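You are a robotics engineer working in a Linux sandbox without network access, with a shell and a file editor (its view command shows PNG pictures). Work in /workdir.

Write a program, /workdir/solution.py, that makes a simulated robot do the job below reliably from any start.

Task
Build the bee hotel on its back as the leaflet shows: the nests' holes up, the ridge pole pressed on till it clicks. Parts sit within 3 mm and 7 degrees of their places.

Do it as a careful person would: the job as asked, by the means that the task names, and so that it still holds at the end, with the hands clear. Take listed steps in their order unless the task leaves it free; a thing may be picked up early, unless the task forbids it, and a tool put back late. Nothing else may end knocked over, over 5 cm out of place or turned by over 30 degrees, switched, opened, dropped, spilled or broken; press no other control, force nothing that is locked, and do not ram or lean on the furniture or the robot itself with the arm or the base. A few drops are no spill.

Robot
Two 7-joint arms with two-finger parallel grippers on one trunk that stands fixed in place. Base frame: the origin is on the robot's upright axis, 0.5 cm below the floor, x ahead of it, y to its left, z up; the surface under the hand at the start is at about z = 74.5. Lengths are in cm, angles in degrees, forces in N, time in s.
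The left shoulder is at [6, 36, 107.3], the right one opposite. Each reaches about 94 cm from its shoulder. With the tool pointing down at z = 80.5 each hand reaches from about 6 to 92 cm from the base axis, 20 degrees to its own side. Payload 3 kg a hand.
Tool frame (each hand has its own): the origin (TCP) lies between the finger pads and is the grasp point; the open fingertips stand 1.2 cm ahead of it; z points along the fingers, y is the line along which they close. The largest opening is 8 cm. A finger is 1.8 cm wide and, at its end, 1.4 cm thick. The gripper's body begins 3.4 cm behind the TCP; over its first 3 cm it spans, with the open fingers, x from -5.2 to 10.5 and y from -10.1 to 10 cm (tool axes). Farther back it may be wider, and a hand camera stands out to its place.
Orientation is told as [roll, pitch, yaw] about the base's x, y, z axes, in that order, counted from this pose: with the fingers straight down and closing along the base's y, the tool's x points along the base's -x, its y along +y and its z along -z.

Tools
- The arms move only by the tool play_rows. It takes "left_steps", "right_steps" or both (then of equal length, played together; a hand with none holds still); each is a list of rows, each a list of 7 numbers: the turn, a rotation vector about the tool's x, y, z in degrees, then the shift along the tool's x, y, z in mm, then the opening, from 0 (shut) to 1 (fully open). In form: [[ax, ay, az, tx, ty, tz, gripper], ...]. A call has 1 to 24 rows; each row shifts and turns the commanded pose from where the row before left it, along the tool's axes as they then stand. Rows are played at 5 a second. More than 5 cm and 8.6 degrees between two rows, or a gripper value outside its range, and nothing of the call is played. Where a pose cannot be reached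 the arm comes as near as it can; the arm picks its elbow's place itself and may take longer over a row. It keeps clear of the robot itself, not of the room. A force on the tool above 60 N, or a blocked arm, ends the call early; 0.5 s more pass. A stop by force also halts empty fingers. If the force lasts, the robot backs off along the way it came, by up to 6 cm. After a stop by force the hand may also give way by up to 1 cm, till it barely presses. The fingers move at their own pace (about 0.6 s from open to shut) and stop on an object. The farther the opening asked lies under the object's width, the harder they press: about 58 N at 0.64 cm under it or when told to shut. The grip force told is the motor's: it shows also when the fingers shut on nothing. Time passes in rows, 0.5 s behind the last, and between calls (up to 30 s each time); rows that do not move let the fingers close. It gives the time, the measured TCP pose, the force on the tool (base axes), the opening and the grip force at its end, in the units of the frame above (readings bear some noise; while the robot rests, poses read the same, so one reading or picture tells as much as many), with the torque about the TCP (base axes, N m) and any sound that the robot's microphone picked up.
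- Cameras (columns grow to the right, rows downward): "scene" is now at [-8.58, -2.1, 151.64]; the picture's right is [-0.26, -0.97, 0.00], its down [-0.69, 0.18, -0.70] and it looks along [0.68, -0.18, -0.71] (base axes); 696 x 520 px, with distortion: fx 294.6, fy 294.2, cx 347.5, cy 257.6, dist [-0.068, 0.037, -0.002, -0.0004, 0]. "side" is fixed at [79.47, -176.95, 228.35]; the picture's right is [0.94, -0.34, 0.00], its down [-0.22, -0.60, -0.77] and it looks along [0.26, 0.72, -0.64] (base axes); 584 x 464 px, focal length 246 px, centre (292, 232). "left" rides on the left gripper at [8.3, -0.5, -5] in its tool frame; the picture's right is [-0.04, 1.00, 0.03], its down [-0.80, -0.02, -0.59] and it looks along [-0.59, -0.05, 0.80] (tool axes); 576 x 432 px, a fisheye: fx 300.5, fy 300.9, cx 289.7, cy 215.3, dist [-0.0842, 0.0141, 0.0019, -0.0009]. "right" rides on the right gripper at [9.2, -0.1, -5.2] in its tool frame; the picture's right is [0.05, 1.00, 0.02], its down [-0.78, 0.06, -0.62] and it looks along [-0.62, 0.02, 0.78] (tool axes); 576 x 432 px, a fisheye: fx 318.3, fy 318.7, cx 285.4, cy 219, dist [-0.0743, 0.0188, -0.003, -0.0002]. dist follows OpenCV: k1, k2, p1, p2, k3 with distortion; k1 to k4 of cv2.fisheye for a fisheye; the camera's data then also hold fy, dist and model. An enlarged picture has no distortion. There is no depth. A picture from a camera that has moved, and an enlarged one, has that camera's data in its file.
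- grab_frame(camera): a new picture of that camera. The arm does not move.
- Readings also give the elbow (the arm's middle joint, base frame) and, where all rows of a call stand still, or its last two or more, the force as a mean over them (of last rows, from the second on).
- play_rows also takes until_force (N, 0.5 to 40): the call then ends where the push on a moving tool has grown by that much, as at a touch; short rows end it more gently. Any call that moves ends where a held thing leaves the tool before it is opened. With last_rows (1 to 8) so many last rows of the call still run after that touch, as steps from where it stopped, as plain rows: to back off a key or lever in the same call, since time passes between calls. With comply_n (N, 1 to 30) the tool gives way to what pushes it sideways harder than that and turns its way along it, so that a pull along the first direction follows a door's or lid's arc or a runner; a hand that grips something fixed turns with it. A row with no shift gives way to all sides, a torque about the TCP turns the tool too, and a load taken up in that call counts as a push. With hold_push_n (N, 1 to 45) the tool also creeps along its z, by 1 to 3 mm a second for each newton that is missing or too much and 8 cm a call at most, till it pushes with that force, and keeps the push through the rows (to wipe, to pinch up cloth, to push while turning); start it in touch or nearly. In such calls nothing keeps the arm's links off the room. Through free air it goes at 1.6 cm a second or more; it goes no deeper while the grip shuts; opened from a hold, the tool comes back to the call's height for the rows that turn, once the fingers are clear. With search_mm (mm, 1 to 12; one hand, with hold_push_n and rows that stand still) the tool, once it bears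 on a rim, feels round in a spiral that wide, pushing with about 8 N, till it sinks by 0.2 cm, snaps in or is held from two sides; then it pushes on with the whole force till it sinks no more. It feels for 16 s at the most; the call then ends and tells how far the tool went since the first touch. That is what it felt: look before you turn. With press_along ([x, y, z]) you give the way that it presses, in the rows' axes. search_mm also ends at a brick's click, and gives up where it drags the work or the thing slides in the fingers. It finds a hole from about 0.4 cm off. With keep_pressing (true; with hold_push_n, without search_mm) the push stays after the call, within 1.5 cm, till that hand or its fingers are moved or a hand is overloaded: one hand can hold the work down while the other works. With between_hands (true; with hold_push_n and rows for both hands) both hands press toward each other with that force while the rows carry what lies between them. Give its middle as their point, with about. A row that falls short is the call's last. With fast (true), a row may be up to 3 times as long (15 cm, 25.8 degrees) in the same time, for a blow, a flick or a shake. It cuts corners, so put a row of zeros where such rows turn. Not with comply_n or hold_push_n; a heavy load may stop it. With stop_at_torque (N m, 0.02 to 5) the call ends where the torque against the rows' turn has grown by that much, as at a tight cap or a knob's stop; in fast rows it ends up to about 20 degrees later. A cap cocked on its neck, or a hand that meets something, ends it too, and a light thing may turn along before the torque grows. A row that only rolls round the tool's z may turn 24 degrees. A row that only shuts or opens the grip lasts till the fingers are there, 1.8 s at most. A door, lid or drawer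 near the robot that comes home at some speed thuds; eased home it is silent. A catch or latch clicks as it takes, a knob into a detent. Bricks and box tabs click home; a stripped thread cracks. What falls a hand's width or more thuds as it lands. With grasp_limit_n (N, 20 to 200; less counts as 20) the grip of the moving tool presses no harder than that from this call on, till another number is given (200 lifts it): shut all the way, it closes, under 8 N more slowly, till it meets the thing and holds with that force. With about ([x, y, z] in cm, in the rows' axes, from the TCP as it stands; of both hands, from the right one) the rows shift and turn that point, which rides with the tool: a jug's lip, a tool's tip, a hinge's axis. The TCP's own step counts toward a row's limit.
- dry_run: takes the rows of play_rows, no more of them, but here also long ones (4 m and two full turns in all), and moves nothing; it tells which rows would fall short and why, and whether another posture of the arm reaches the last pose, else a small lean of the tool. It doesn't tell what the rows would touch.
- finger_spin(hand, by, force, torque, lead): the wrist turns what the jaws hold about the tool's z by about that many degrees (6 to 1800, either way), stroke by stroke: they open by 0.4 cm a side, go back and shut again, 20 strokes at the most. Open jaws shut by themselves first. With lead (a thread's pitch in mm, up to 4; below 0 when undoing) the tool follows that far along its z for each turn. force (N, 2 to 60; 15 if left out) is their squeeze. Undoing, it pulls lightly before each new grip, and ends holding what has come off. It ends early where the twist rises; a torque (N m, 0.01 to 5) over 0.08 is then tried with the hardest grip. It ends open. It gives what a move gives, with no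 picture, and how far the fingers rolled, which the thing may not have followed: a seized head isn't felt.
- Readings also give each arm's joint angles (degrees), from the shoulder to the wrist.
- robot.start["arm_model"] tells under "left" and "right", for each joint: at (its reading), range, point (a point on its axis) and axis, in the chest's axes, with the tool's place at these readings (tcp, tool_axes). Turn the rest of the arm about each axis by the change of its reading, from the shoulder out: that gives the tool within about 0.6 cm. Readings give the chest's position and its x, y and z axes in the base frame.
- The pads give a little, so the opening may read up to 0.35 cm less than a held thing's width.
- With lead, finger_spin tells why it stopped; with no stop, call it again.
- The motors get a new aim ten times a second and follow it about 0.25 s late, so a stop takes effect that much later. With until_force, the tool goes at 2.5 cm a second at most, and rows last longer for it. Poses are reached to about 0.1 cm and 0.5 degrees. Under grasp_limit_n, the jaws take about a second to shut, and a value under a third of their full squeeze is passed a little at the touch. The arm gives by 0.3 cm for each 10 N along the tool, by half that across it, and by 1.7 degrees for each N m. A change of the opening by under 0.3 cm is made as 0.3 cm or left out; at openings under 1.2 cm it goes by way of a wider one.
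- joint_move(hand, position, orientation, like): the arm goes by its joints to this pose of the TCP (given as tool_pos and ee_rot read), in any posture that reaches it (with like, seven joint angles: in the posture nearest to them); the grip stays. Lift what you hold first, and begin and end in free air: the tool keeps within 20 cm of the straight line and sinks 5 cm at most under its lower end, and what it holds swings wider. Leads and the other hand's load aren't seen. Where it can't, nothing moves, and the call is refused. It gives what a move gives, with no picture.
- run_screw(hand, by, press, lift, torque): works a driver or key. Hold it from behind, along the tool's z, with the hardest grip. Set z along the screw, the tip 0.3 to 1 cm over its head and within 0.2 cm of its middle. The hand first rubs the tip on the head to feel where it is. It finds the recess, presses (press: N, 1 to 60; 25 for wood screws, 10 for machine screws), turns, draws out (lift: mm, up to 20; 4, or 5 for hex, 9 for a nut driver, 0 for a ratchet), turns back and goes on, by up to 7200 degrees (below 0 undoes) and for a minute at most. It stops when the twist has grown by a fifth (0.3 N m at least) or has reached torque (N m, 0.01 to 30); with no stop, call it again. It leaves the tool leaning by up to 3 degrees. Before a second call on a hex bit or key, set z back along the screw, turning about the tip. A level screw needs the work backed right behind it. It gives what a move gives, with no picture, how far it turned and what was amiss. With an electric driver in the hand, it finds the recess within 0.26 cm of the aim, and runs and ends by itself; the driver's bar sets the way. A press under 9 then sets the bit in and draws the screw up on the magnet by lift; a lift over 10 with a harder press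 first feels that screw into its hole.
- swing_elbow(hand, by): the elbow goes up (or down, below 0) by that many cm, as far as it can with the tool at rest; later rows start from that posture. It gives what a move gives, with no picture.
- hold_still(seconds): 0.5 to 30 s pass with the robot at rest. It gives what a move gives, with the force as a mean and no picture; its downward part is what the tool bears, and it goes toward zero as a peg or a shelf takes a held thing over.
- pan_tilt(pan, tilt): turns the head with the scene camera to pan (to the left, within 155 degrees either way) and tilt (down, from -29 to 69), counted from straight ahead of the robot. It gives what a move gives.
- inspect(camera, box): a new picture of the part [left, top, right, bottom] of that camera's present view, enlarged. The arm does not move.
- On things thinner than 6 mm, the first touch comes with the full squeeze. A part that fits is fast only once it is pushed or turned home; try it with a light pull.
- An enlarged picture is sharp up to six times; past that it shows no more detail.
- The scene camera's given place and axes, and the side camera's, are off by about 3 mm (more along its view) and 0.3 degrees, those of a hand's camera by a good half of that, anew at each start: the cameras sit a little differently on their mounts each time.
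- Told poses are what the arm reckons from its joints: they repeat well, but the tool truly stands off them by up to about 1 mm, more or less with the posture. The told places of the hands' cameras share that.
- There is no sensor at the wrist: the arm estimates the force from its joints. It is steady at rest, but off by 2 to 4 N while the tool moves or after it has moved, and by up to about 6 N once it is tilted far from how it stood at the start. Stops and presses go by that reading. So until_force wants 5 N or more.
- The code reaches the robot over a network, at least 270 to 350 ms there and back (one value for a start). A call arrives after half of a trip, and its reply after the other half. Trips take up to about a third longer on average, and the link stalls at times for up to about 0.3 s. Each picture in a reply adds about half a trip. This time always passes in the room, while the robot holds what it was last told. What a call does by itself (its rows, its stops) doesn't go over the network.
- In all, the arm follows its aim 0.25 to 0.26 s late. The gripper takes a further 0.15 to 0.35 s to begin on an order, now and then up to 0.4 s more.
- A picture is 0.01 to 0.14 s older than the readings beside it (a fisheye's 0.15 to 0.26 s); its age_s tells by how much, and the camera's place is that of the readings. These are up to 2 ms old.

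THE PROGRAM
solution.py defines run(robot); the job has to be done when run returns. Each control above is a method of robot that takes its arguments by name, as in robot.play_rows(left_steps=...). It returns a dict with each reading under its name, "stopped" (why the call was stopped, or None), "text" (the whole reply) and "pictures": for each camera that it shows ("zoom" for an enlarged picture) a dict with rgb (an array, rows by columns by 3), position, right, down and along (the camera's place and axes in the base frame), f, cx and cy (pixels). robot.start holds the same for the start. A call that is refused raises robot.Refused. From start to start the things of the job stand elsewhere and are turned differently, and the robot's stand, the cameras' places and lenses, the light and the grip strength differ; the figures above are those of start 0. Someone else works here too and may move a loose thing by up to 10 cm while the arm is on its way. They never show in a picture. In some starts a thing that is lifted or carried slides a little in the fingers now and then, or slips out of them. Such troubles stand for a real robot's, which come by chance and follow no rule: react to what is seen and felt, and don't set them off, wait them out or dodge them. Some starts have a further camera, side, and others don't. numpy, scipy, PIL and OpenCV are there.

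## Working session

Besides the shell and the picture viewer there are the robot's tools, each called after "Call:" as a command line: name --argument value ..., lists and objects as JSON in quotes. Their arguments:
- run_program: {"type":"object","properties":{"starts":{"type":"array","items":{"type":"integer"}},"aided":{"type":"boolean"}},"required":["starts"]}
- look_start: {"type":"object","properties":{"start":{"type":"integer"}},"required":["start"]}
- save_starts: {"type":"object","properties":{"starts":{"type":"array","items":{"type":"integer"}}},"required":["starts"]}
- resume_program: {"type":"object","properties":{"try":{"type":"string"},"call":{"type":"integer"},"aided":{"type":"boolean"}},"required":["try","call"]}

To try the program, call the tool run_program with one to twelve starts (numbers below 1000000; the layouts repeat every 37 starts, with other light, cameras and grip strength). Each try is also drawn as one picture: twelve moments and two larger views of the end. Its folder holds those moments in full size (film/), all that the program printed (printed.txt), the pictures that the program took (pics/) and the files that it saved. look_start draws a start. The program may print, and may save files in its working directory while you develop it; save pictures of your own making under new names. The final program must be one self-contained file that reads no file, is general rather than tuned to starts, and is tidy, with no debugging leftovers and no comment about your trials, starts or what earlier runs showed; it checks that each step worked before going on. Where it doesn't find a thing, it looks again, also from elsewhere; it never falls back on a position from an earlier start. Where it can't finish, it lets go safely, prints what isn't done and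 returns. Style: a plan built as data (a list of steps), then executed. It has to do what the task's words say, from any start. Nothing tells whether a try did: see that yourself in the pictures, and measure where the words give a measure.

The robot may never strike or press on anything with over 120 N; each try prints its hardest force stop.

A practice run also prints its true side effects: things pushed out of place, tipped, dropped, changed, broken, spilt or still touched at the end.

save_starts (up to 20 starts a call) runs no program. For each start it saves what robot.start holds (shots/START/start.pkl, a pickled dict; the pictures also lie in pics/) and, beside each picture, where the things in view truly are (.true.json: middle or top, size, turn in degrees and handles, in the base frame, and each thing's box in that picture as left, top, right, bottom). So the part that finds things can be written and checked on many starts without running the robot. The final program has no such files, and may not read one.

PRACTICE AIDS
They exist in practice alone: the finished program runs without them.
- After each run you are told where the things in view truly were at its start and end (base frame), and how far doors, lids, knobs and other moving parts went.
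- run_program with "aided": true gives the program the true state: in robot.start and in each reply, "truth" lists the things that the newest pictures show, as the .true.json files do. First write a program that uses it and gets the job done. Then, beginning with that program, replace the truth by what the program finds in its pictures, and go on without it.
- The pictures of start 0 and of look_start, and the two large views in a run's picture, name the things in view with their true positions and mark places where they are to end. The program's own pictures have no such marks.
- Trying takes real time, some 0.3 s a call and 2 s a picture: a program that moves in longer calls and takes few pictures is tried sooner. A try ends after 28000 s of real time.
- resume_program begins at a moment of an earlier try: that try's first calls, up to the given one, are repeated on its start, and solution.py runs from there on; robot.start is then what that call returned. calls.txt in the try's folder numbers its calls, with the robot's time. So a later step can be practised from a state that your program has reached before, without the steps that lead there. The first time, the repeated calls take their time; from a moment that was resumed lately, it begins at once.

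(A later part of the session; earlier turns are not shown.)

View /workdir/pics/m1.png

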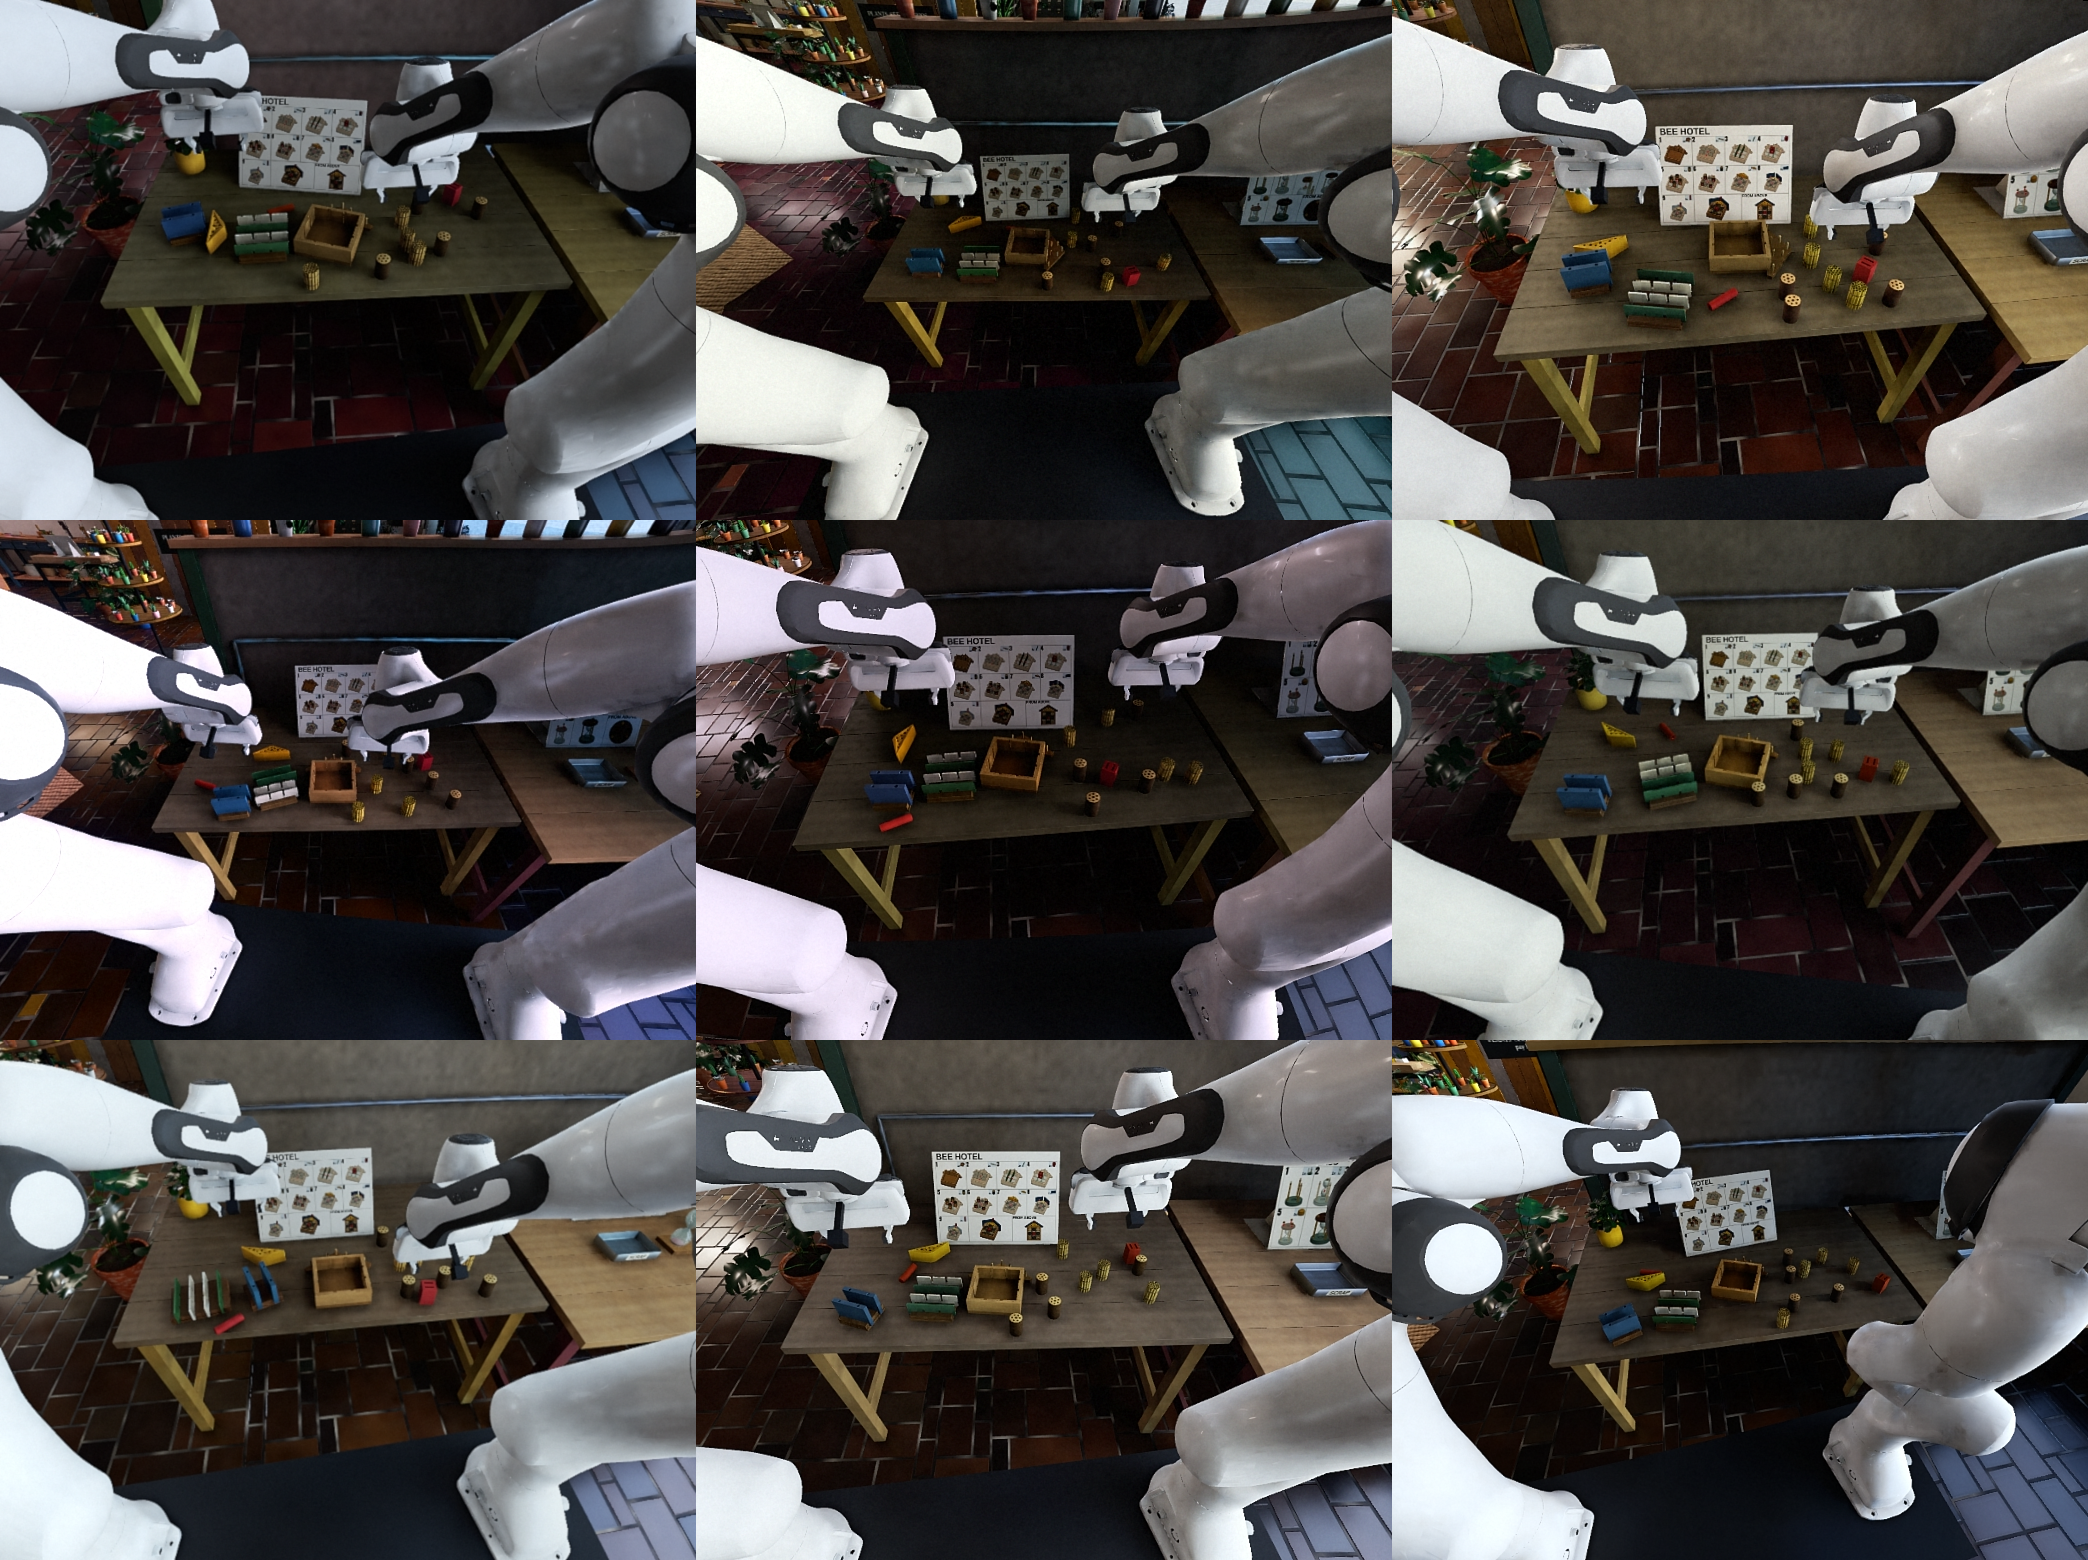

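Call:
save_starts --starts '[20,21,22,23,24,25,26,27,28,29,30,31,32,33,34,35,36,37,38,39]'

```text
shots/20: start.pkl, pics/000_scene.true.json, pics/000_right.true.json, pics/000_left.true.json, pics/000_side.true.json
shots/21: start.pkl, pics/000_scene.true.json, pics/000_right.true.json, pics/000_left.true.json, pics/000_side.true.json
shots/22: start.pkl, pics/000_scene.true.json, pics/000_right.true.json, pics/000_left.true.json, pics/000_side.true.json
shots/23: start.pkl, pics/000_scene.true.json, pics/000_right.true.json, pics/000_left.true.json, pics/000_side.true.json
shots/24: start.pkl, pics/000_scene.true.json, pics/000_right.true.json, pics/000_left.true.json, pics/000_side.true.json
shots/25: start.pkl, pics/000_scene.true.json, pics/000_right.true.json, pics/000_left.true.json, pics/000_side.true.json
shots/26: start.pkl, pics/000_scene.true.json, pics/000_right.true.json, pics/000_left.true.json, pics/000_side.true.json
shots/27: start.pkl, pics/000_scene.true.json, pics/000_right.true.json, pics/000_left.true.json, pics/000_side.true.json
shots/28: start.pkl, pics/000_scene.true.json, pics/000_right.true.json, pics/000_left.true.json, pics/000_side.true.json
shots/29: start.pkl, pics/000_scene.true.json, pics/000_right.true.json, pics/000_left.true.json, pics/000_side.true.json
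shots/30: start.pkl, pics/000_scene.true.json, pics/000_right.true.json, pics/000_left.true.json, pics/000_side.true.json
shots/31: start.pkl, pics/000_scene.true.json, pics/000_right.true.json, pics/000_left.true.json, pics/000_side.true.json
shots/32: start.pkl, pics/000_scene.true.json, pics/000_right.true.json, pics/000_left.true.json, pics/000_side.true.json
shots/33: start.pkl, pics/000_scene.true.json, pics/000_right.true.json, pics/000_left.true.json, pics/000_side.true.json
shots/34: start.pkl, pics/000_scene.true.json, pics/000_right.true.json, pics/000_left.true.json, pics/000_side.true.json
shots/35: start.pkl, pics/000_scene.true.json, pics/000_right.true.json, pics/000_left.true.json, pics/000_side.true.json
shots/36: start.pkl, pics/000_scene.true.json, pics/000_right.true.json, pics/000_left.true.json, pics/000_side.true.json
shots/37: start.pkl, pics/000_scene.true.json, pics/000_right.true.json, pics/000_left.true.json
shots/38: start.pkl, pics/000_scene.true.json, pics/000_right.true.json, pics/000_left.true.json, pics/000_side.true.json
shots/39: start.pkl, pics/000_scene.true.json, pics/000_right.true.json, pics/000_left.true.json, pics/000_side.true.json
```

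```bash
cd /workdir; python3 -c "
import json,pickle,glob
d=pickle.load(open(f'shots/11/start.pkl','rb')); print(d['text']); print(d['pictures']['scene']['along'])
for s in range(40):
    d=pickle.load(open(f'shots/{s}/start.pkl','rb'))
    seen={}
    for f in glob.glob(f'shots/{s}/pics/*.true.json'):
        for t in json.load(open(f))['things']:
            seen[(t['name'],tuple(t['centre']))]=t
    T=list(seen.values())
    g=lambda n:[t for t in T if t['name']==n]
    f=lambda t:'(%.0f,%.0f|%.0f)'%(t['centre'][0],t['centre'][1],t['yaw'])
    sh=g('bee hotel shell')[0]
    N=g('cane bundle')+g('drilled log')+g('slotted nest block')
    print(s,d.get('head pan, tilt'),'shell',f(sh),sh['size'][0],sh['foot_top_z'][0],'div',[f(t) for t in g('slotted divider')[:1]],'roof',[f(t) for t in g('roof board')],'gab',[f(t) for t in g('gable block')],'N',len(N),'x%.0f-%.0f y%.0f..%.0f'%(min(t['centre'][0] for t in N),max(t['centre'][0] for t in N),min(t['centre'][1] for t in N),max(t['centre'][1] for t in N)),set(t['tilt'] for t in T),[ (t['name'],t['centre'],t['size'],t['yaw']) for t in T if t['name'] not in ('bee hotel shell','slotted divider','roof board','gable block','cane bundle','drilled log','slotted nest block')])
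"
```

```text
t: 0.0
left_tool_pos: [60.02, 17.42, 99.37]
left_ee_rot: [0.0, 0.0, 0.0]
left_force: [0.0, 0.0, 0.0]
left_torque: [0.0, 0.0, 0.0]
left_opening: 8.0
left_grasp_force: 0.0
left_joint angles: [12.0, 8.9, 7.2, 119.3, -1.4, 51.9, 20.0]
left_elbow: [18.5, 32.29, 137.3]
right_tool_pos: [54.96, -30.42, 108.06]
right_ee_rot: [0.0, 0.0, 0.0]
right_force: [0.0, 0.0, 0.0]
right_torque: [0.0, 0.0, 0.0]
right_opening: 8.0
right_grasp_force: 0.1
right_joint angles: [1.6, -9.8, 4.7, 128.3, 0.9, 61.5, 5.8]
right_elbow: [8.7, -35.22, 139.8]
chest position: [-0.0, 0.0, 107.3]
chest axes: [[1.0, 0.0, 0.0], [0.0, 1.0, 0.0], [0.0, 0.0, 1.0]]
[ 0.6763  0.5917 -0.4387]
0 [-15.0, 45.5] shell (65,-28|100) 21.9 74.5 div ['(50,2|69)'] roof ['(61,17|-119)'] gab ['(80,12|29)'] N 9 x44-74 y-64..-13 {0} []
1 [-6.2, 45.2] shell (75,-11|-112) 21.6 74.2 div ['(79,9|-91)'] roof ['(77,31|101)'] gab ['(77,22|179)'] N 9 x56-86 y-56..-3 {0} []
2 [-2.4, 45.9] shell (69,-1|173) 21.7 73.4 div ['(60,21|-92)'] roof ['(59,40|89)'] gab ['(87,31|-64)'] N 9 x50-89 y-50..-5 {0} []
3 [-2.2, 44.9] shell (78,-9|180) 22.9 74.5 div ['(62,15|82)'] roof ['(65,35|101)'] gab ['(78,34|108)'] N 9 x53-86 y-47..-18 {0} []
4 [5.4, 45.9] shell (64,11|-84) 21.5 74.8 div ['(52,29|114)'] roof ['(45,42|104)'] gab ['(75,37|-78)'] N 9 x48-82 y-32..7 {0} []
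5 [-2.2, 46.2] shell (68,3|-101) 21.5 74.0 div ['(67,23|93)'] roof ['(53,38|88)'] gab ['(76,40|-8)'] N 9 x48-88 y-48..-13 {0} []
6 [5.9, 44.1] shell (76,7|-98) 22.0 74.5 div ['(70,30|-68)'] roof ['(52,48|95)'] gab ['(81,50|64)'] N 9 x60-90 y-39..1 {0} []
7 [-8.8, 47.3] shell (68,-12|-92) 21.7 73.2 div ['(65,28|-172)'] roof ['(66,9|-162)'] gab ['(80,12|74)'] N 9 x55-83 y-55..-29 {0} []
8 [-6.8, 47.8] shell (70,-3|-101) 20.3 74.4 div ['(72,14|80)'] roof ['(61,37|66)'] gab ['(87,18|105)'] N 9 x53-84 y-49..-7 {0} []
9 [-14.3, 47.8] shell (71,-22|-115) 20.6 73.8 div ['(65,1|74)'] roof ['(54,20|107)'] gab ['(75,12|92)'] N 9 x47-76 y-70..-30 {0} []
10 [-5.3, 46.6] shell (72,-14|-8) 22.1 74.4 div ['(75,12|85)'] roof ['(65,29|104)'] gab ['(91,18|47)'] N 9 x43-84 y-56..-9 {0} []
11 None shell (75,-15|-75) 21.4 73.4 div ['(67,12|78)'] roof ['(67,30|69)'] gab ['(90,11|-122)'] N 9 x56-92 y-51..-14 {0} []
12 [-2.7, 45.2] shell (75,-5|-177) 20.5 74.0 div ['(61,20|-75)'] roof ['(55,35|92)'] gab ['(81,24|159)'] N 9 x55-82 y-53..-10 {0} []
13 [-2.4, 47.5] shell (71,-4|-93) 20.3 73.0 div ['(53,13|101)'] roof ['(54,32|133)'] gab ['(67,38|-81)'] N 9 x54-91 y-44..-3 {0} []
14 [3.4, 46.1] shell (69,2|-158) 21.3 74.6 div ['(49,16|112)'] roof ['(49,35|48)'] gab ['(69,36|-55)'] N 9 x47-93 y-46..4 {0} []
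15 [-3.3, 46.2] shell (70,-10|-67) 22.0 74.8 div ['(58,15|114)'] roof ['(51,33|93)'] gab ['(71,16|107)'] N 9 x55-87 y-51..-18 {0} []
16 [5.2, 46.3] shell (67,11|-68) 20.6 74.0 div ['(53,26|-75)'] roof ['(45,42|98)'] gab ['(66,50|108)'] N 9 x52-86 y-43..2 {0} []
17 [7.7, 47.1] shell (72,7|-90) 20.9 73.2 div ['(47,28|-96)'] roof ['(47,42|95)'] gab ['(68,53|169)'] N 9 x50-77 y-38..12 {0} []
18 [1.3, 44.1] shell (78,6|-87) 20.6 73.1 div ['(65,28|99)'] roof ['(60,42|94)'] gab ['(75,45|30)'] N 9 x58-90 y-34..14 {0} []
19 [-10.6, 48.0] shell (66,-19|-101) 20.7 74.6 div ['(66,5|-113)'] roof ['(62,27|111)'] gab ['(46,-12|105)'] N 9 x41-72 y-60..-27 {0} []
20 [-5.2, 45.4] shell (74,-4|-119) 20.2 74.5 div ['(61,21|88)'] roof ['(54,38|105)'] gab ['(78,37|-148)'] N 9 x50-86 y-53..2 {0} []
21 [-14.5, 46.7] shell (70,-28|-84) 20.4 73.8 div ['(59,-2|89)'] roof ['(54,15|81)'] gab ['(74,-9|-163)'] N 9 x49-74 y-57..-21 {0} []
22 [-0.7, 46.0] shell (71,-4|-96) 22.2 73.2 div ['(58,16|94)'] roof ['(54,38|89)'] gab ['(79,18|-101)'] N 9 x50-78 y-48..-12 {0} []
23 [-5.2, 45.6] shell (75,-8|-86) 20.7 74.6 div ['(64,16|56)'] roof ['(61,33|71)'] gab ['(92,13|-116)'] N 9 x50-85 y-56..-9 {0} []
24 [-1.4, 46.0] shell (70,-2|-106) 20.8 73.6 div ['(65,21|-85)'] roof ['(65,38|89)'] gab ['(82,34|-179)'] N 9 x48-76 y-47..-11 {0} []
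25 [2.3, 47.1] shell (71,7|-91) 20.3 73.2 div ['(59,23|-84)'] roof ['(57,38|83)'] gab ['(78,48|-34)'] N 9 x54-87 y-43..-10 {0} []
26 [-2.6, 45.8] shell (78,-8|-118) 20.6 73.7 div ['(75,14|-80)'] roof ['(60,35|47)'] gab ['(77,31|47)'] N 9 x58-86 y-52..-10 {0} []
27 [-17.9, 46.0] shell (71,-27|-84) 21.0 75.0 div ['(55,1|94)'] roof ['(62,19|43)'] gab ['(83,0|158)'] N 9 x46-77 y-70..-26 {0} []
28 [-15.1, 47.0] shell (63,-28|-91) 22.5 73.5 div ['(49,-1|67)'] roof ['(56,15|105)'] gab ['(76,6|56)'] N 9 x41-77 y-72..-16 {0} []
29 [14.8, 45.6] shell (73,16|-66) 21.8 73.9 div ['(54,35|97)'] roof ['(45,56|97)'] gab ['(75,40|162)'] N 9 x53-90 y-23..17 {0} []
30 [-5.1, 47.0] shell (60,-14|-178) 22.9 73.8 div ['(60,24|170)'] roof ['(67,11|-11)'] gab ['(76,20|177)'] N 9 x48-82 y-58..-19 {0} []
31 [3.6, 46.5] shell (72,3|-72) 21.9 74.9 div ['(64,25|102)'] roof ['(54,38|112)'] gab ['(76,37|159)'] N 9 x53-93 y-38..7 {0} []
32 [-2.0, 47.2] shell (62,-7|-104) 20.6 73.6 div ['(60,35|160)'] roof ['(62,17|147)'] gab ['(79,31|-57)'] N 9 x47-82 y-49..-2 {0} []
33 [0.8, 45.8] shell (71,-1|-85) 22.0 74.1 div ['(56,17|94)'] roof ['(58,42|120)'] gab ['(80,28|74)'] N 9 x53-81 y-48..-11 {0} []
34 [-2.8, 36.5] shell (69,-10|96) 20.7 74.5 div ['(66,14|85)'] roof ['(58,32|138)'] gab ['(78,29|37)'] N 9 x49-85 y-49..-4 {0} []
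35 [-16.3, 44.8] shell (71,-27|-17) 21.6 74.0 div ['(63,-3|-105)'] roof ['(61,18|107)'] gab ['(88,8|3)'] N 9 x41-72 y-68..-20 {0} []
36 None shell (69,-8|-76) 20.8 74.1 div ['(64,12|112)'] roof ['(57,31|57)'] gab ['(83,31|117)'] N 9 x52-89 y-51..-9 {0} []
37 [-17.8, 46.4] shell (65,-28|100) 21.9 74.5 div ['(50,2|69)'] roof ['(61,17|-119)'] gab ['(80,12|29)'] N 9 x44-74 y-64..-13 {0} []
38 [-2.3, 44.2] shell (75,-11|-112) 21.6 74.2 div ['(79,9|-91)'] roof ['(77,31|101)'] gab ['(77,22|179)'] N 9 x56-86 y-56..-3 {0} []
39 [-2.8, 37.8] shell (69,-1|173) 21.7 73.4 div ['(60,21|-92)'] roof ['(59,40|89)'] gab ['(87,31|-64)'] N 9 x50-89 y-50..-5 {0} []
```

```bash
cd /workdir; python3 -c "
from PIL import Image
import pickle
S=[11,36,37,34]
ims=[Image.open(f'/workdir/shots/{s}/pics/000_scene.png') for s in S]
print([i.size for i in ims])
W,H=696,520
m=Image.new('RGB',(W*2,H*2))
for i,im in enumerate(ims): m.paste(im,((i%2)*W,(i//2)*H))
m.save('/workdir/pics/m1.png')
import numpy as np
for s in range(40):
    d=pickle.load(open(f'shots/{s}/start.pkl','rb'))
    p=d['pictures']
    o=''
    for h in ('left','right'):
        R=np.diag([-1,1,-1.])
        o+=' | %s %s f%.0f %s %s'%(np.round(R@(p[h]['position']-d[h+'_tool_pos']),1),np.round(R@p[h]['along'],2),p[h]['f'],p[h].get('model'),p[h]['rgb'].shape[:2])
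    print(s,p['scene']['position'],p['scene']['f'],p['scene'].get('model'),o)
"
```

```text
[(696, 520), (696, 520), (696, 520), (696, 520)]
0 [ -8.58  -2.1  151.64] 294.6 radial  | [ 8.4 -0.6 -4.9] [-0.59 -0.05  0.8 ] f300 fisheye (432, 576) | [ 9.2 -0.1 -5.2] [-0.62  0.02  0.78] f318 fisheye (432, 576)
1 [ -8.33  -0.88 151.67] 385.8 radial  | [ 8.3  0.1 -4.8] [-0.49 -0.03  0.87] f315 fisheye (432, 576) | [ 8.7  0.3 -5.4] [-0.63  0.02  0.78] f318 fisheye (432, 576)
2 [ -8.36  -0.34 151.57] 266.1 radial  | [ 9.5 -0.1 -5.3] [-0.6  -0.02  0.8 ] f310 fisheye (432, 576) | [ 8.3  0.6 -5.2] [-0.53  0.05  0.84] f315 fisheye (432, 576)
3 [ -8.27  -0.31 151.72] 387.9 radial  | [ 8.7  0.2 -5. ] [-0.52  0.05  0.86] f314 fisheye (432, 576) | [ 8.4 -0.2 -5. ] [-0.51 -0.03  0.86] f301 fisheye (432, 576)
4 [ -8.38   0.75 151.58] 281.7 radial  | [ 8.7  0.2 -5.3] [-0.58  0.06  0.81] f316 fisheye (432, 576) | [ 8.6 -0.5 -5.6] [-0.53 -0.06  0.85] f287 fisheye (432, 576)
5 [ -8.37  -0.3  151.54] 355.6 radial  | [ 8.9  0.1 -5.1] [-0.57  0.01  0.82] f318 fisheye (432, 576) | [ 9.1 -0.1 -5.4] [-0.58 -0.02  0.82] f304 fisheye (432, 576)
6 [ -8.24   0.84 151.83] 363.7 radial  | [ 8.9 -0.4 -4.9] [-0.61  0.03  0.79] f316 fisheye (432, 576) | [ 8.5  0.4 -5.3] [-0.59 -0.01  0.81] f295 fisheye (432, 576)
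7 [ -8.56  -1.22 151.38] 348.4 radial  | [ 8.8  0.2 -5.3] [-0.57  0.01  0.82] f313 fisheye (432, 576) | [ 8.5 -0.1 -5.3] [-0.55  0.04  0.84] f322 fisheye (432, 576)
8 [ -8.56  -0.93 151.32] 356.3 radial  | [ 8.5 -0.4 -5.2] [-0.56  0.01  0.83] f297 fisheye (432, 576) | [ 8.7 -0.2 -5.1] [-0.61  0.05  0.79] f312 fisheye (432, 576)
9 [ -8.74  -1.95 151.32] 296.5 radial  | [ 9.1  0.2 -5.1] [-0.51 -0.07  0.86] f313 fisheye (432, 576) | [ 8.8  0.2 -5.5] [-0.58 -0.03  0.82] f310 fisheye (432, 576)
10 [ -8.43  -0.75 151.48] 375.0 radial  | [ 9.   0.4 -4.9] [-0.61  0.    0.79] f318 fisheye (432, 576) | [ 8.9  0.  -4.9] [-0.6  -0.06  0.8 ] f315 fisheye (432, 576)
11 [ -72.4  -172.94  232.58] 693.0 radial  | [ 8.9  0.2 -4.9] [-0.51 -0.05  0.86] f333 fisheye (432, 576) | [ 8.9  0.3 -5.3] [-0.53  0.02  0.85] f305 fisheye (432, 576)
12 [ -8.29  -0.39 151.68] 299.8 radial  | [ 9.1 -0.3 -5.3] [-0.58 -0.    0.81] f326 fisheye (432, 576) | [ 8.4 -0.5 -5.3] [-0.58 -0.    0.81] f323 fisheye (432, 576)
13 [ -8.48  -0.33 151.35] 271.9 radial  | [ 9.  -0.1 -4.9] [-0.58 -0.03  0.81] f327 fisheye (432, 576) | [ 8.9 -0.4 -5.4] [-0.49 -0.02  0.87] f306 fisheye (432, 576)
14 [ -8.38   0.49 151.54] 332.0 radial  | [ 8.5  0.3 -4.9] [-0.6  -0.03  0.8 ] f295 fisheye (432, 576) | [ 8.7 -0.1 -5. ] [-0.58 -0.03  0.81] f325 fisheye (432, 576)
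15 [ -8.38  -0.47 151.53] 359.8 radial  | [ 8.4 -0.3 -5. ] [-0.52 -0.02  0.85] f312 fisheye (432, 576) | [ 8.4 -0.1 -5.4] [-0.5   0.05  0.87] f312 fisheye (432, 576)
16 [ -8.41   0.73 151.51] 356.4 radial  | [ 8.9 -0.4 -5.1] [-0.54 -0.06  0.84] f309 fisheye (432, 576) | [ 8.7 -0.6 -5.2] [-0.61  0.02  0.79] f302 fisheye (432, 576)
17 [ -8.51   1.06 151.41] 324.9 radial  | [ 9.2  0.  -5. ] [-0.59  0.05  0.8 ] f306 fisheye (432, 576) | [ 8.3 -0.2 -5.1] [-0.49 -0.07  0.87] f330 fisheye (432, 576)
18 [ -8.19   0.19 151.83] 277.2 radial  | [ 9.1 -0.2 -5.3] [-0.59 -0.05  0.81] f329 fisheye (432, 576) | [ 8.8 -0.6 -5.3] [-0.62 -0.01  0.79] f306 fisheye (432, 576)
19 [ -8.66  -1.45 151.29] 356.2 radial  | [ 8.8 -0.5 -5.1] [-0.56 -0.    0.83] f297 fisheye (432, 576) | [ 8.6 -0.3 -4.9] [-0.58  0.01  0.81] f309 fisheye (432, 576)
20 [ -8.34  -0.73 151.64] 288.8 radial  | [ 8.5 -0.5 -5.1] [-0.6  -0.02  0.8 ] f321 fisheye (432, 576) | [ 9.1 -0.1 -5.5] [-0.51  0.04  0.86] f302 fisheye (432, 576)
21 [ -8.67  -2.01 151.47] 338.9 radial  | [ 8.5  0.1 -5. ] [-0.49  0.01  0.87] f305 fisheye (432, 576) | [ 8.3 -0.4 -5. ] [-0.52  0.01  0.86] f307 fisheye (432, 576)
22 [-8.3500e+00 -1.0000e-01  1.5156e+02] 322.1 radial  | [ 8.6  0.1 -5.3] [-0.54 -0.02  0.84] f319 fisheye (432, 576) | [ 8.8 -0.2 -5. ] [-0.57 -0.01  0.82] f303 fisheye (432, 576)
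23 [ -8.35  -0.73 151.61] 373.4 radial  | [ 8.8 -0.4 -5.3] [-0.56  0.03  0.83] f317 fisheye (432, 576) | [ 8.5 -0.4 -5.4] [-0.61  0.01  0.79] f328 fisheye (432, 576)
24 [ -8.35  -0.19 151.57] 335.1 radial  | [ 9.  -0.1 -4.9] [-0.62 -0.02  0.79] f318 fisheye (432, 576) | [ 9.2 -0.3 -5.5] [-0.56 -0.02  0.83] f329 fisheye (432, 576)
25 [ -8.45   0.32 151.4 ] 354.9 radial  | [ 8.5  0.2 -5.2] [-0.5  -0.03  0.86] f311 fisheye (432, 576) | [ 9.   0.5 -5.3] [-0.51 -0.03  0.86] f335 fisheye (432, 576)
26 [ -8.35  -0.36 151.58] 351.5 radial  | [ 8.9  0.3 -5. ] [-0.55  0.01  0.84] f293 fisheye (432, 576) | [ 8.8  0.4 -5.3] [-0.6  -0.05  0.8 ] f303 fisheye (432, 576)
27 [ -8.74  -2.48 151.57] 314.2 radial  | [ 8.7 -0.2 -5.2] [-0.51 -0.02  0.86] f318 fisheye (432, 576) | [ 8.5 -0.6 -5.1] [-0.49 -0.02  0.87] f293 fisheye (432, 576)
28 [ -8.71  -2.07 151.43] 347.4 radial  | [ 8.6 -0.4 -4.9] [-0.5   0.02  0.86] f305 fisheye (432, 576) | [ 8.7  0.4 -5.6] [-0.59  0.    0.8 ] f298 fisheye (432, 576)
29 [ -8.59   2.07 151.61] 331.9 radial  | [ 8.4 -0.3 -5. ] [-0.49 -0.01  0.87] f281 fisheye (432, 576) | [ 8.5  0.  -5. ] [-0.49 -0.03  0.87] f293 fisheye (432, 576)
30 [ -8.46  -0.72 151.43] 371.7 radial  | [ 9.   0.4 -5. ] [-0.58 -0.05  0.81] f308 fisheye (432, 576) | [ 8.6 -0.1 -5.1] [-0.6   0.03  0.8 ] f327 fisheye (432, 576)
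31 [ -8.41   0.51 151.49] 297.5 radial  | [ 8.5 -0.6 -5. ] [-0.62 -0.06  0.78] f313 fisheye (432, 576) | [ 8.7  0.5 -5.6] [-0.56  0.07  0.83] f291 fisheye (432, 576)
32 [ -8.46  -0.27 151.39] 343.9 radial  | [ 8.9 -0.2 -4.8] [-0.49 -0.06  0.87] f324 fisheye (432, 576) | [ 8.9 -0.5 -5. ] [-0.59 -0.01  0.81] f300 fisheye (432, 576)
33 [-8.3400e+00  1.1000e-01  1.5158e+02] 400.9 radial  | [ 8.8 -0.  -5. ] [-0.52  0.05  0.85] f315 fisheye (432, 576) | [ 8.6 -0.3 -5.4] [-0.63 -0.01  0.78] f301 fisheye (432, 576)
34 [ -7.69  -0.42 152.96] 374.8 radial  | [ 8.9  0.5 -5.1] [-0.57 -0.    0.82] f309 fisheye (432, 576) | [ 8.4  0.4 -5.3] [-0.59 -0.04  0.81] f303 fisheye (432, 576)
35 [ -8.58  -2.28 151.73] 298.8 radial  | [ 9.1 -0.7 -5.3] [-0.59  0.    0.81] f305 fisheye (432, 576) | [ 8.7 -0.3 -5. ] [-0.52  0.01  0.85] f313 fisheye (432, 576)
36 [ -50.65 -207.54  185.69] 686.2 radial  | [ 8.7 -0.6 -5.3] [-0.56  0.05  0.83] f287 fisheye (432, 576) | [ 9.1  0.3 -5.4] [-0.58 -0.01  0.81] f295 fisheye (432, 576)
37 [ -8.77  -2.45 151.51] 301.3 radial  | [ 9.   0.2 -5.1] [-0.62  0.    0.78] f296 fisheye (432, 576) | [ 8.9  0.1 -5.5] [-0.5   0.07  0.86] f286 fisheye (432, 576)
38 [ -8.21  -0.34 151.82] 390.9 radial  | [ 8.7  0.4 -4.8] [-0.56 -0.05  0.83] f313 fisheye (432, 576) | [ 8.6  0.1 -5.2] [-0.56  0.06  0.82] f291 fisheye (432, 576)
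39 [ -7.77  -0.41 152.76] 376.5 radial  | [ 9.  -0.4 -5.2] [-0.59  0.03  0.81] f318 fisheye (432, 576) | [ 9.2  0.4 -5.3] [-0.57  0.06  0.82] f322 fisheye (432, 576)
```

View /workdir/pics/m1.png

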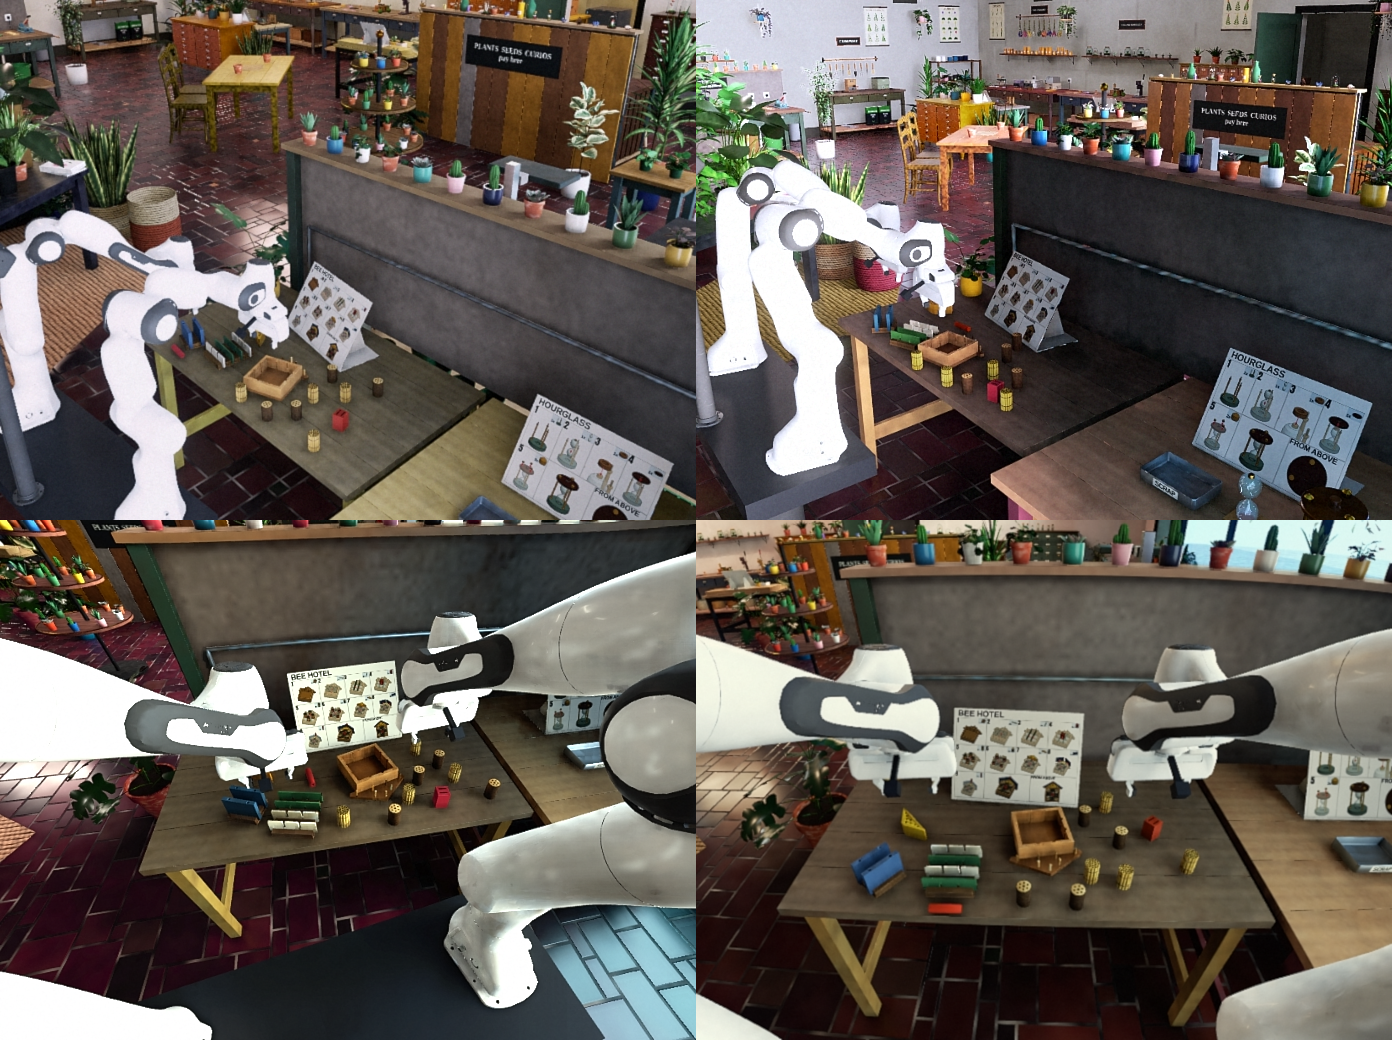

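```bash
mkdir -p /workdir/dev && cd /workdir && cat > dev/base0.py <<'EOF'
import numpy as np, pickle, time
from scipy.spatial.transform import Rotation as Rot
DOWN = np.diag([-1., 1., -1.])
def R_of(rpy): return Rot.from_euler('xyz', rpy, degrees=True).as_matrix() @ DOWN
def rpy_of(R): return Rot.from_matrix(R @ DOWN).as_euler('xyz', degrees=True)
def Rz(a): return Rot.from_euler('z', a, degrees=True).as_matrix()
def Ry(a): return Rot.from_euler('y', a, degrees=True).as_matrix()
class X:
    def __init__(s, robot):
        s.r = robot; s.last = robot.start; s.log=[]
        s.cam = {}
        for h in ('left','right'):
            if h not in robot.start['pictures']: continue
            p,R = s.pose(h); c = robot.start['pictures'][h]
            s.cam[h] = (R.T@(c['position']-p), R.T@np.array([c['right'],c['down'],c['along']]).T)
    def pose(s,h): return np.array(s.last[h+'_tool_pos']), R_of(s.last[h+'_ee_rot'])
    def move(s,h,p1,R1,g=1.0,step=4.0,**kw):
        p0,R0 = s.pose(h); p1=np.array(p1,float)
        rv = Rot.from_matrix(R0.T@R1).as_rotvec(degrees=True)
        n = int(max(1,np.ceil(np.linalg.norm(p1-p0)/step),np.ceil(np.linalg.norm(rv)/8)))
        rows=[]; R=R0
        for i in range(n):
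            rows.append([*map(float,rv/n),*map(float,R.T@(p1-p0)*10/n),g]); R=R@Rot.from_rotvec(rv/n,degrees=True).as_matrix()
        for i in range(0,n,24):
            s.last = s.r.play_rows(**{h+'_steps':rows[i:i+24]},**kw)
        p,R=s.pose(h)
        print('move',h,np.round(p1,2),'err',np.round(p-p1,2),np.round(Rot.from_matrix(R1.T@R).as_rotvec(degrees=True),2),s.last['stopped'],s.last['t'],s.last[h+'_force'],list(s.last['pictures']))
    def look(s,h,target,dist,yaw,tilt):
        # camera looks at target from tilt off the vertical
        cp,cR = s.cam[h]
        a = np.degrees(np.arctan2(-cR[0,2],cR[2,2]))
        R = Rz(yaw)@Ry(a-tilt)@DOWN
        c = np.array(target)-R@cR[:,2]*dist
        s.move(h,c-R@cp,R)
    def zoom(s,h,k,cx=288,cy=216):
        o=s.r.inspect(camera=h,box=[cx-288/k,cy-216/k,cx+288/k,cy+216/k])
        z=o['pictures']['zoom']; print('zoom',z['rgb'].shape,z['f'],z['cx'],z['cy'],list(o))
        return o
EOF
cat dev/base0.py > solution.py; cat >> solution.py <<'EOF'
def run(robot):
    x=X(robot)
    print([m for m in dir(robot) if not m.startswith('_')])
    print(robot.start.get('truth'))
    x.move('left',[50,35,105],DOWN)
    print(x.last['text'])
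    x.move('right',[70,-25,108],Rz(-15)@Ry(-30)@DOWN)
    o=robot.grab_frame(camera='right'); print(o['text']); print(list(o))
    o=x.zoom('right',2); print(o['text'])
    x.zoom('right',1.3)
    x.look('right',[64.6,-27.9,78],30,0,5)
    robot.grab_frame(camera='right')
    x.zoom('right',1.6)
    x.look('right',[64.6,-27.9,78],32,0,45)
    x.zoom('right',2)
    x.move('right',[45,-45,105],DOWN)
    x.look('left',[56,0,78],32,-21,45)
    x.zoom('left',2.5)
    x.look('left',[61,16,78],30,-29,45)
    x.zoom('left',3)
    x.look('left',[61,16,78],30,-29,0)
    x.zoom('left',3)
    x.look('left',[72,-6,76],28,0,30)
    o=x.zoom('left',4)
    print(o.get('truth'))
EOF
```

```text
(no output)
```

Call:
run_program --starts '[0]' --aided true

```text
start 0: the program ran to its end; ended at 26 s after 19 calls; force stops 0; side effects: none; picture: runs/003_start0/film.png
truly, at the start (base frame, cm): bee hotel shell middle [64.6, -27.9, 77.4], turned 100.0 degrees; slotted divider middle [50.2, 2.4, 77.5], turned 69.0 degrees; slotted divider middle [54.0, 1.0, 77.5], turned 69.0 degrees; slotted divider middle [57.8, -0.5, 77.5], turned 69.0 degrees; slotted divider middle [61.5, -1.9, 77.5], turned 69.0 degrees; drilled log middle [44.5, -64.5, 77.7], turned -57.0 degrees; cane bundle middle [48.8, -13.3, 77.7], turned -7.0 degrees; drilled log middle [44.6, -28.7, 77.7], turned -12.0 degrees; cane bundle middle [73.8, -49.2, 77.7], turned -16.0 degrees; slotted nest block middle [46.7, -46.2, 77.7], turned -14.0 degrees; cane bundle middle [51.3, -36.5, 77.7], turned -16.0 degrees; drilled log middle [58.3, -43.3, 77.7], turned -16.0 degrees; cane bundle middle [55.5, -56.2, 77.7], turned 17.0 degrees; drilled log middle [64.0, -54.0, 77.7], turned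 -37.0 degrees; gable block middle [80.1, 11.7, 76.7], turned 29.0 degrees; roof board middle [60.9, 16.7, 79.1], turned -119.0 degrees
truly, at the end (base frame, cm): bee hotel shell middle [64.6, -27.9, 77.4], turned 100.0 degrees; slotted divider middle [50.2, 2.4, 77.5], turned 69.0 degrees; slotted divider middle [54.0, 1.0, 77.5], turned 69.0 degrees; slotted divider middle [57.8, -0.5, 77.5], turned 69.0 degrees; slotted divider middle [61.5, -1.9, 77.5], turned 69.0 degrees; drilled log middle [44.5, -64.5, 77.7], turned -57.0 degrees; cane bundle middle [48.8, -13.3, 77.7], turned -7.0 degrees; drilled log middle [44.6, -28.7, 77.7], turned -12.0 degrees; cane bundle middle [73.8, -49.2, 77.7], turned -16.0 degrees; slotted nest block middle [46.7, -46.2, 77.7], turned -14.0 degrees; cane bundle middle [51.3, -36.5, 77.7], turned -16.0 degrees; drilled log middle [58.3, -43.3, 77.7], turned -16.0 degrees; cane bundle middle [55.5, -56.2, 77.7], turned 17.0 degrees; drilled log middle [64.0, -54.0, 77.7], turned -37.0 degrees; gable block middle [80.1, 11.7, 76.7], turned 29.0 degrees; roof board middle [60.9, 16.7, 79.1], turned -119.0 degrees
9 293.3 285.8 ['stopped', 'text', '2.80 times; it has an f, cx and cy of its own', 'truth', 'pictures']
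move left [65.83 -4.11 94.36] err [0.04 0.08 0.04] [ 0.3  -0.14  0.  ] None 25.4 [-1.6, -0.3, -2.2] []
zoom (576, 576, 3) 1156.3 294.8 284.7 ['stopped', 'text', '3.85 times; it has an f, cx and cy of its own', 'truth', 'pictures']
[{'name': 'bee hotel shell', 'centre': [64.6, -27.9, 77.4], 'size': [21.9, 23.4, 5.8], 'yaw': 100.0, 'tilt': 0, 'foot_top_z': [74.5, 80.3]}, {'name': 'slotted divider', 'centre': [50.2, 2.4, 77.5], 'size': [14.6, 0.6, 4.4], 'yaw': 69.0, 'tilt': 0, 'foot_top_z': [75.3, 79.7]}, {'name': 'slotted divider', 'centre': [54.0, 1.0, 77.5], 'size': [14.6, 0.6, 4.4], 'yaw': 69.0, 'tilt': 0, 'foot_top_z': [75.3, 79.7]}, {'name': 'slotted divider', 'centre': [57.8, -0.5, 77.5], 'size': [14.6, 0.6, 4.4], 'yaw': 69.0, 'tilt': 0, 'foot_top_z': [75.3, 79.7]}, {'name': 'slotted divider', 'centre': [61.5, -1.9, 77.5], 'size': [14.6, 0.6, 4.4], 'yaw': 69.0, 'tilt': 0, 'foot_top_z': [75.3, 79.7]}, {'name': 'drilled log', 'centre': [44.5, -64.5, 77.7], 'size': [4.0, 4.0, 6.4], 'yaw': -57.0, 'tilt': 0, 'foot_top_z': [74.5, 81.0]}, {'name': 'cane bundle', 'centre': [48.8, -13.3, 77.7], 'size': [4.0, 4.0, 6.4], 'yaw': -7.0, 'tilt': 0, 'foot_top_z': [74.5, 81.0]}, {'name': 'drilled log', 'centre': [44.6, -28.7, 77.7], 'size': [4.0, 4.0, 6.4], 'yaw': -12.0, 'tilt': 0, 'foot_top_z': [74.5, 81.0]}, {'name': 'cane bundle', 'centre': [73.8, -49.2, 77.7], 'size': [4.0, 4.0, 6.4], 'yaw': -16.0, 'tilt': 0, 'foot_top_z': [74.5, 81.0]}, {'name': 'slotted nest block', 'centre': [46.7, -46.2, 77.7], 'size': [4.0, 4.0, 6.4], 'yaw': -14.0, 'tilt': 0, 'foot_top_z': [74.5, 81.0]}, {'name': 'cane bundle', 'centre': [51.3, -36.5, 77.7], 'size': [4.0, 4.0, 6.4], 'yaw': -16.0, 'tilt': 0, 'foot_top_z': [74.5, 81.0]}, {'name': 'drilled log', 'centre': [58.3, -43.3, 77.7], 'size': [4.0, 4.0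, 6.4], 'yaw': -16.0, 'tilt': 0, 'foot_top_z': [74.5, 81.0]}, {'name': 'cane bundle', 'centre': [55.5, -56.2, 77.7], 'size': [4.0, 4.0, 6.4], 'yaw': 17.0, 'tilt': 0, 'foot_top_z': [74.5, 81.0]}, {'name': 'drilled log', 'centre': [64.0, -54.0, 77.7], 'size': [4.0, 4.0, 6.4], 'yaw': -37.0, 'tilt': 0, 'foot_top_z': [74.5, 81.0]}, {'name': 'gable block', 'centre': [80.1, 11.7, 76.7], 'size': [14.5, 4.1, 4.4], 'yaw': 29.0, 'tilt': 0, 'foot_top_z': [74.5, 78.9]}, {'name': 'roof board', 'centre': [60.9, 16.7, 79.1], 'size': [11.1, 1.4, 7.5], 'yaw': -119.0, 'tilt': 0, 'foot_top_z': [75.3, 82.9]}]
```

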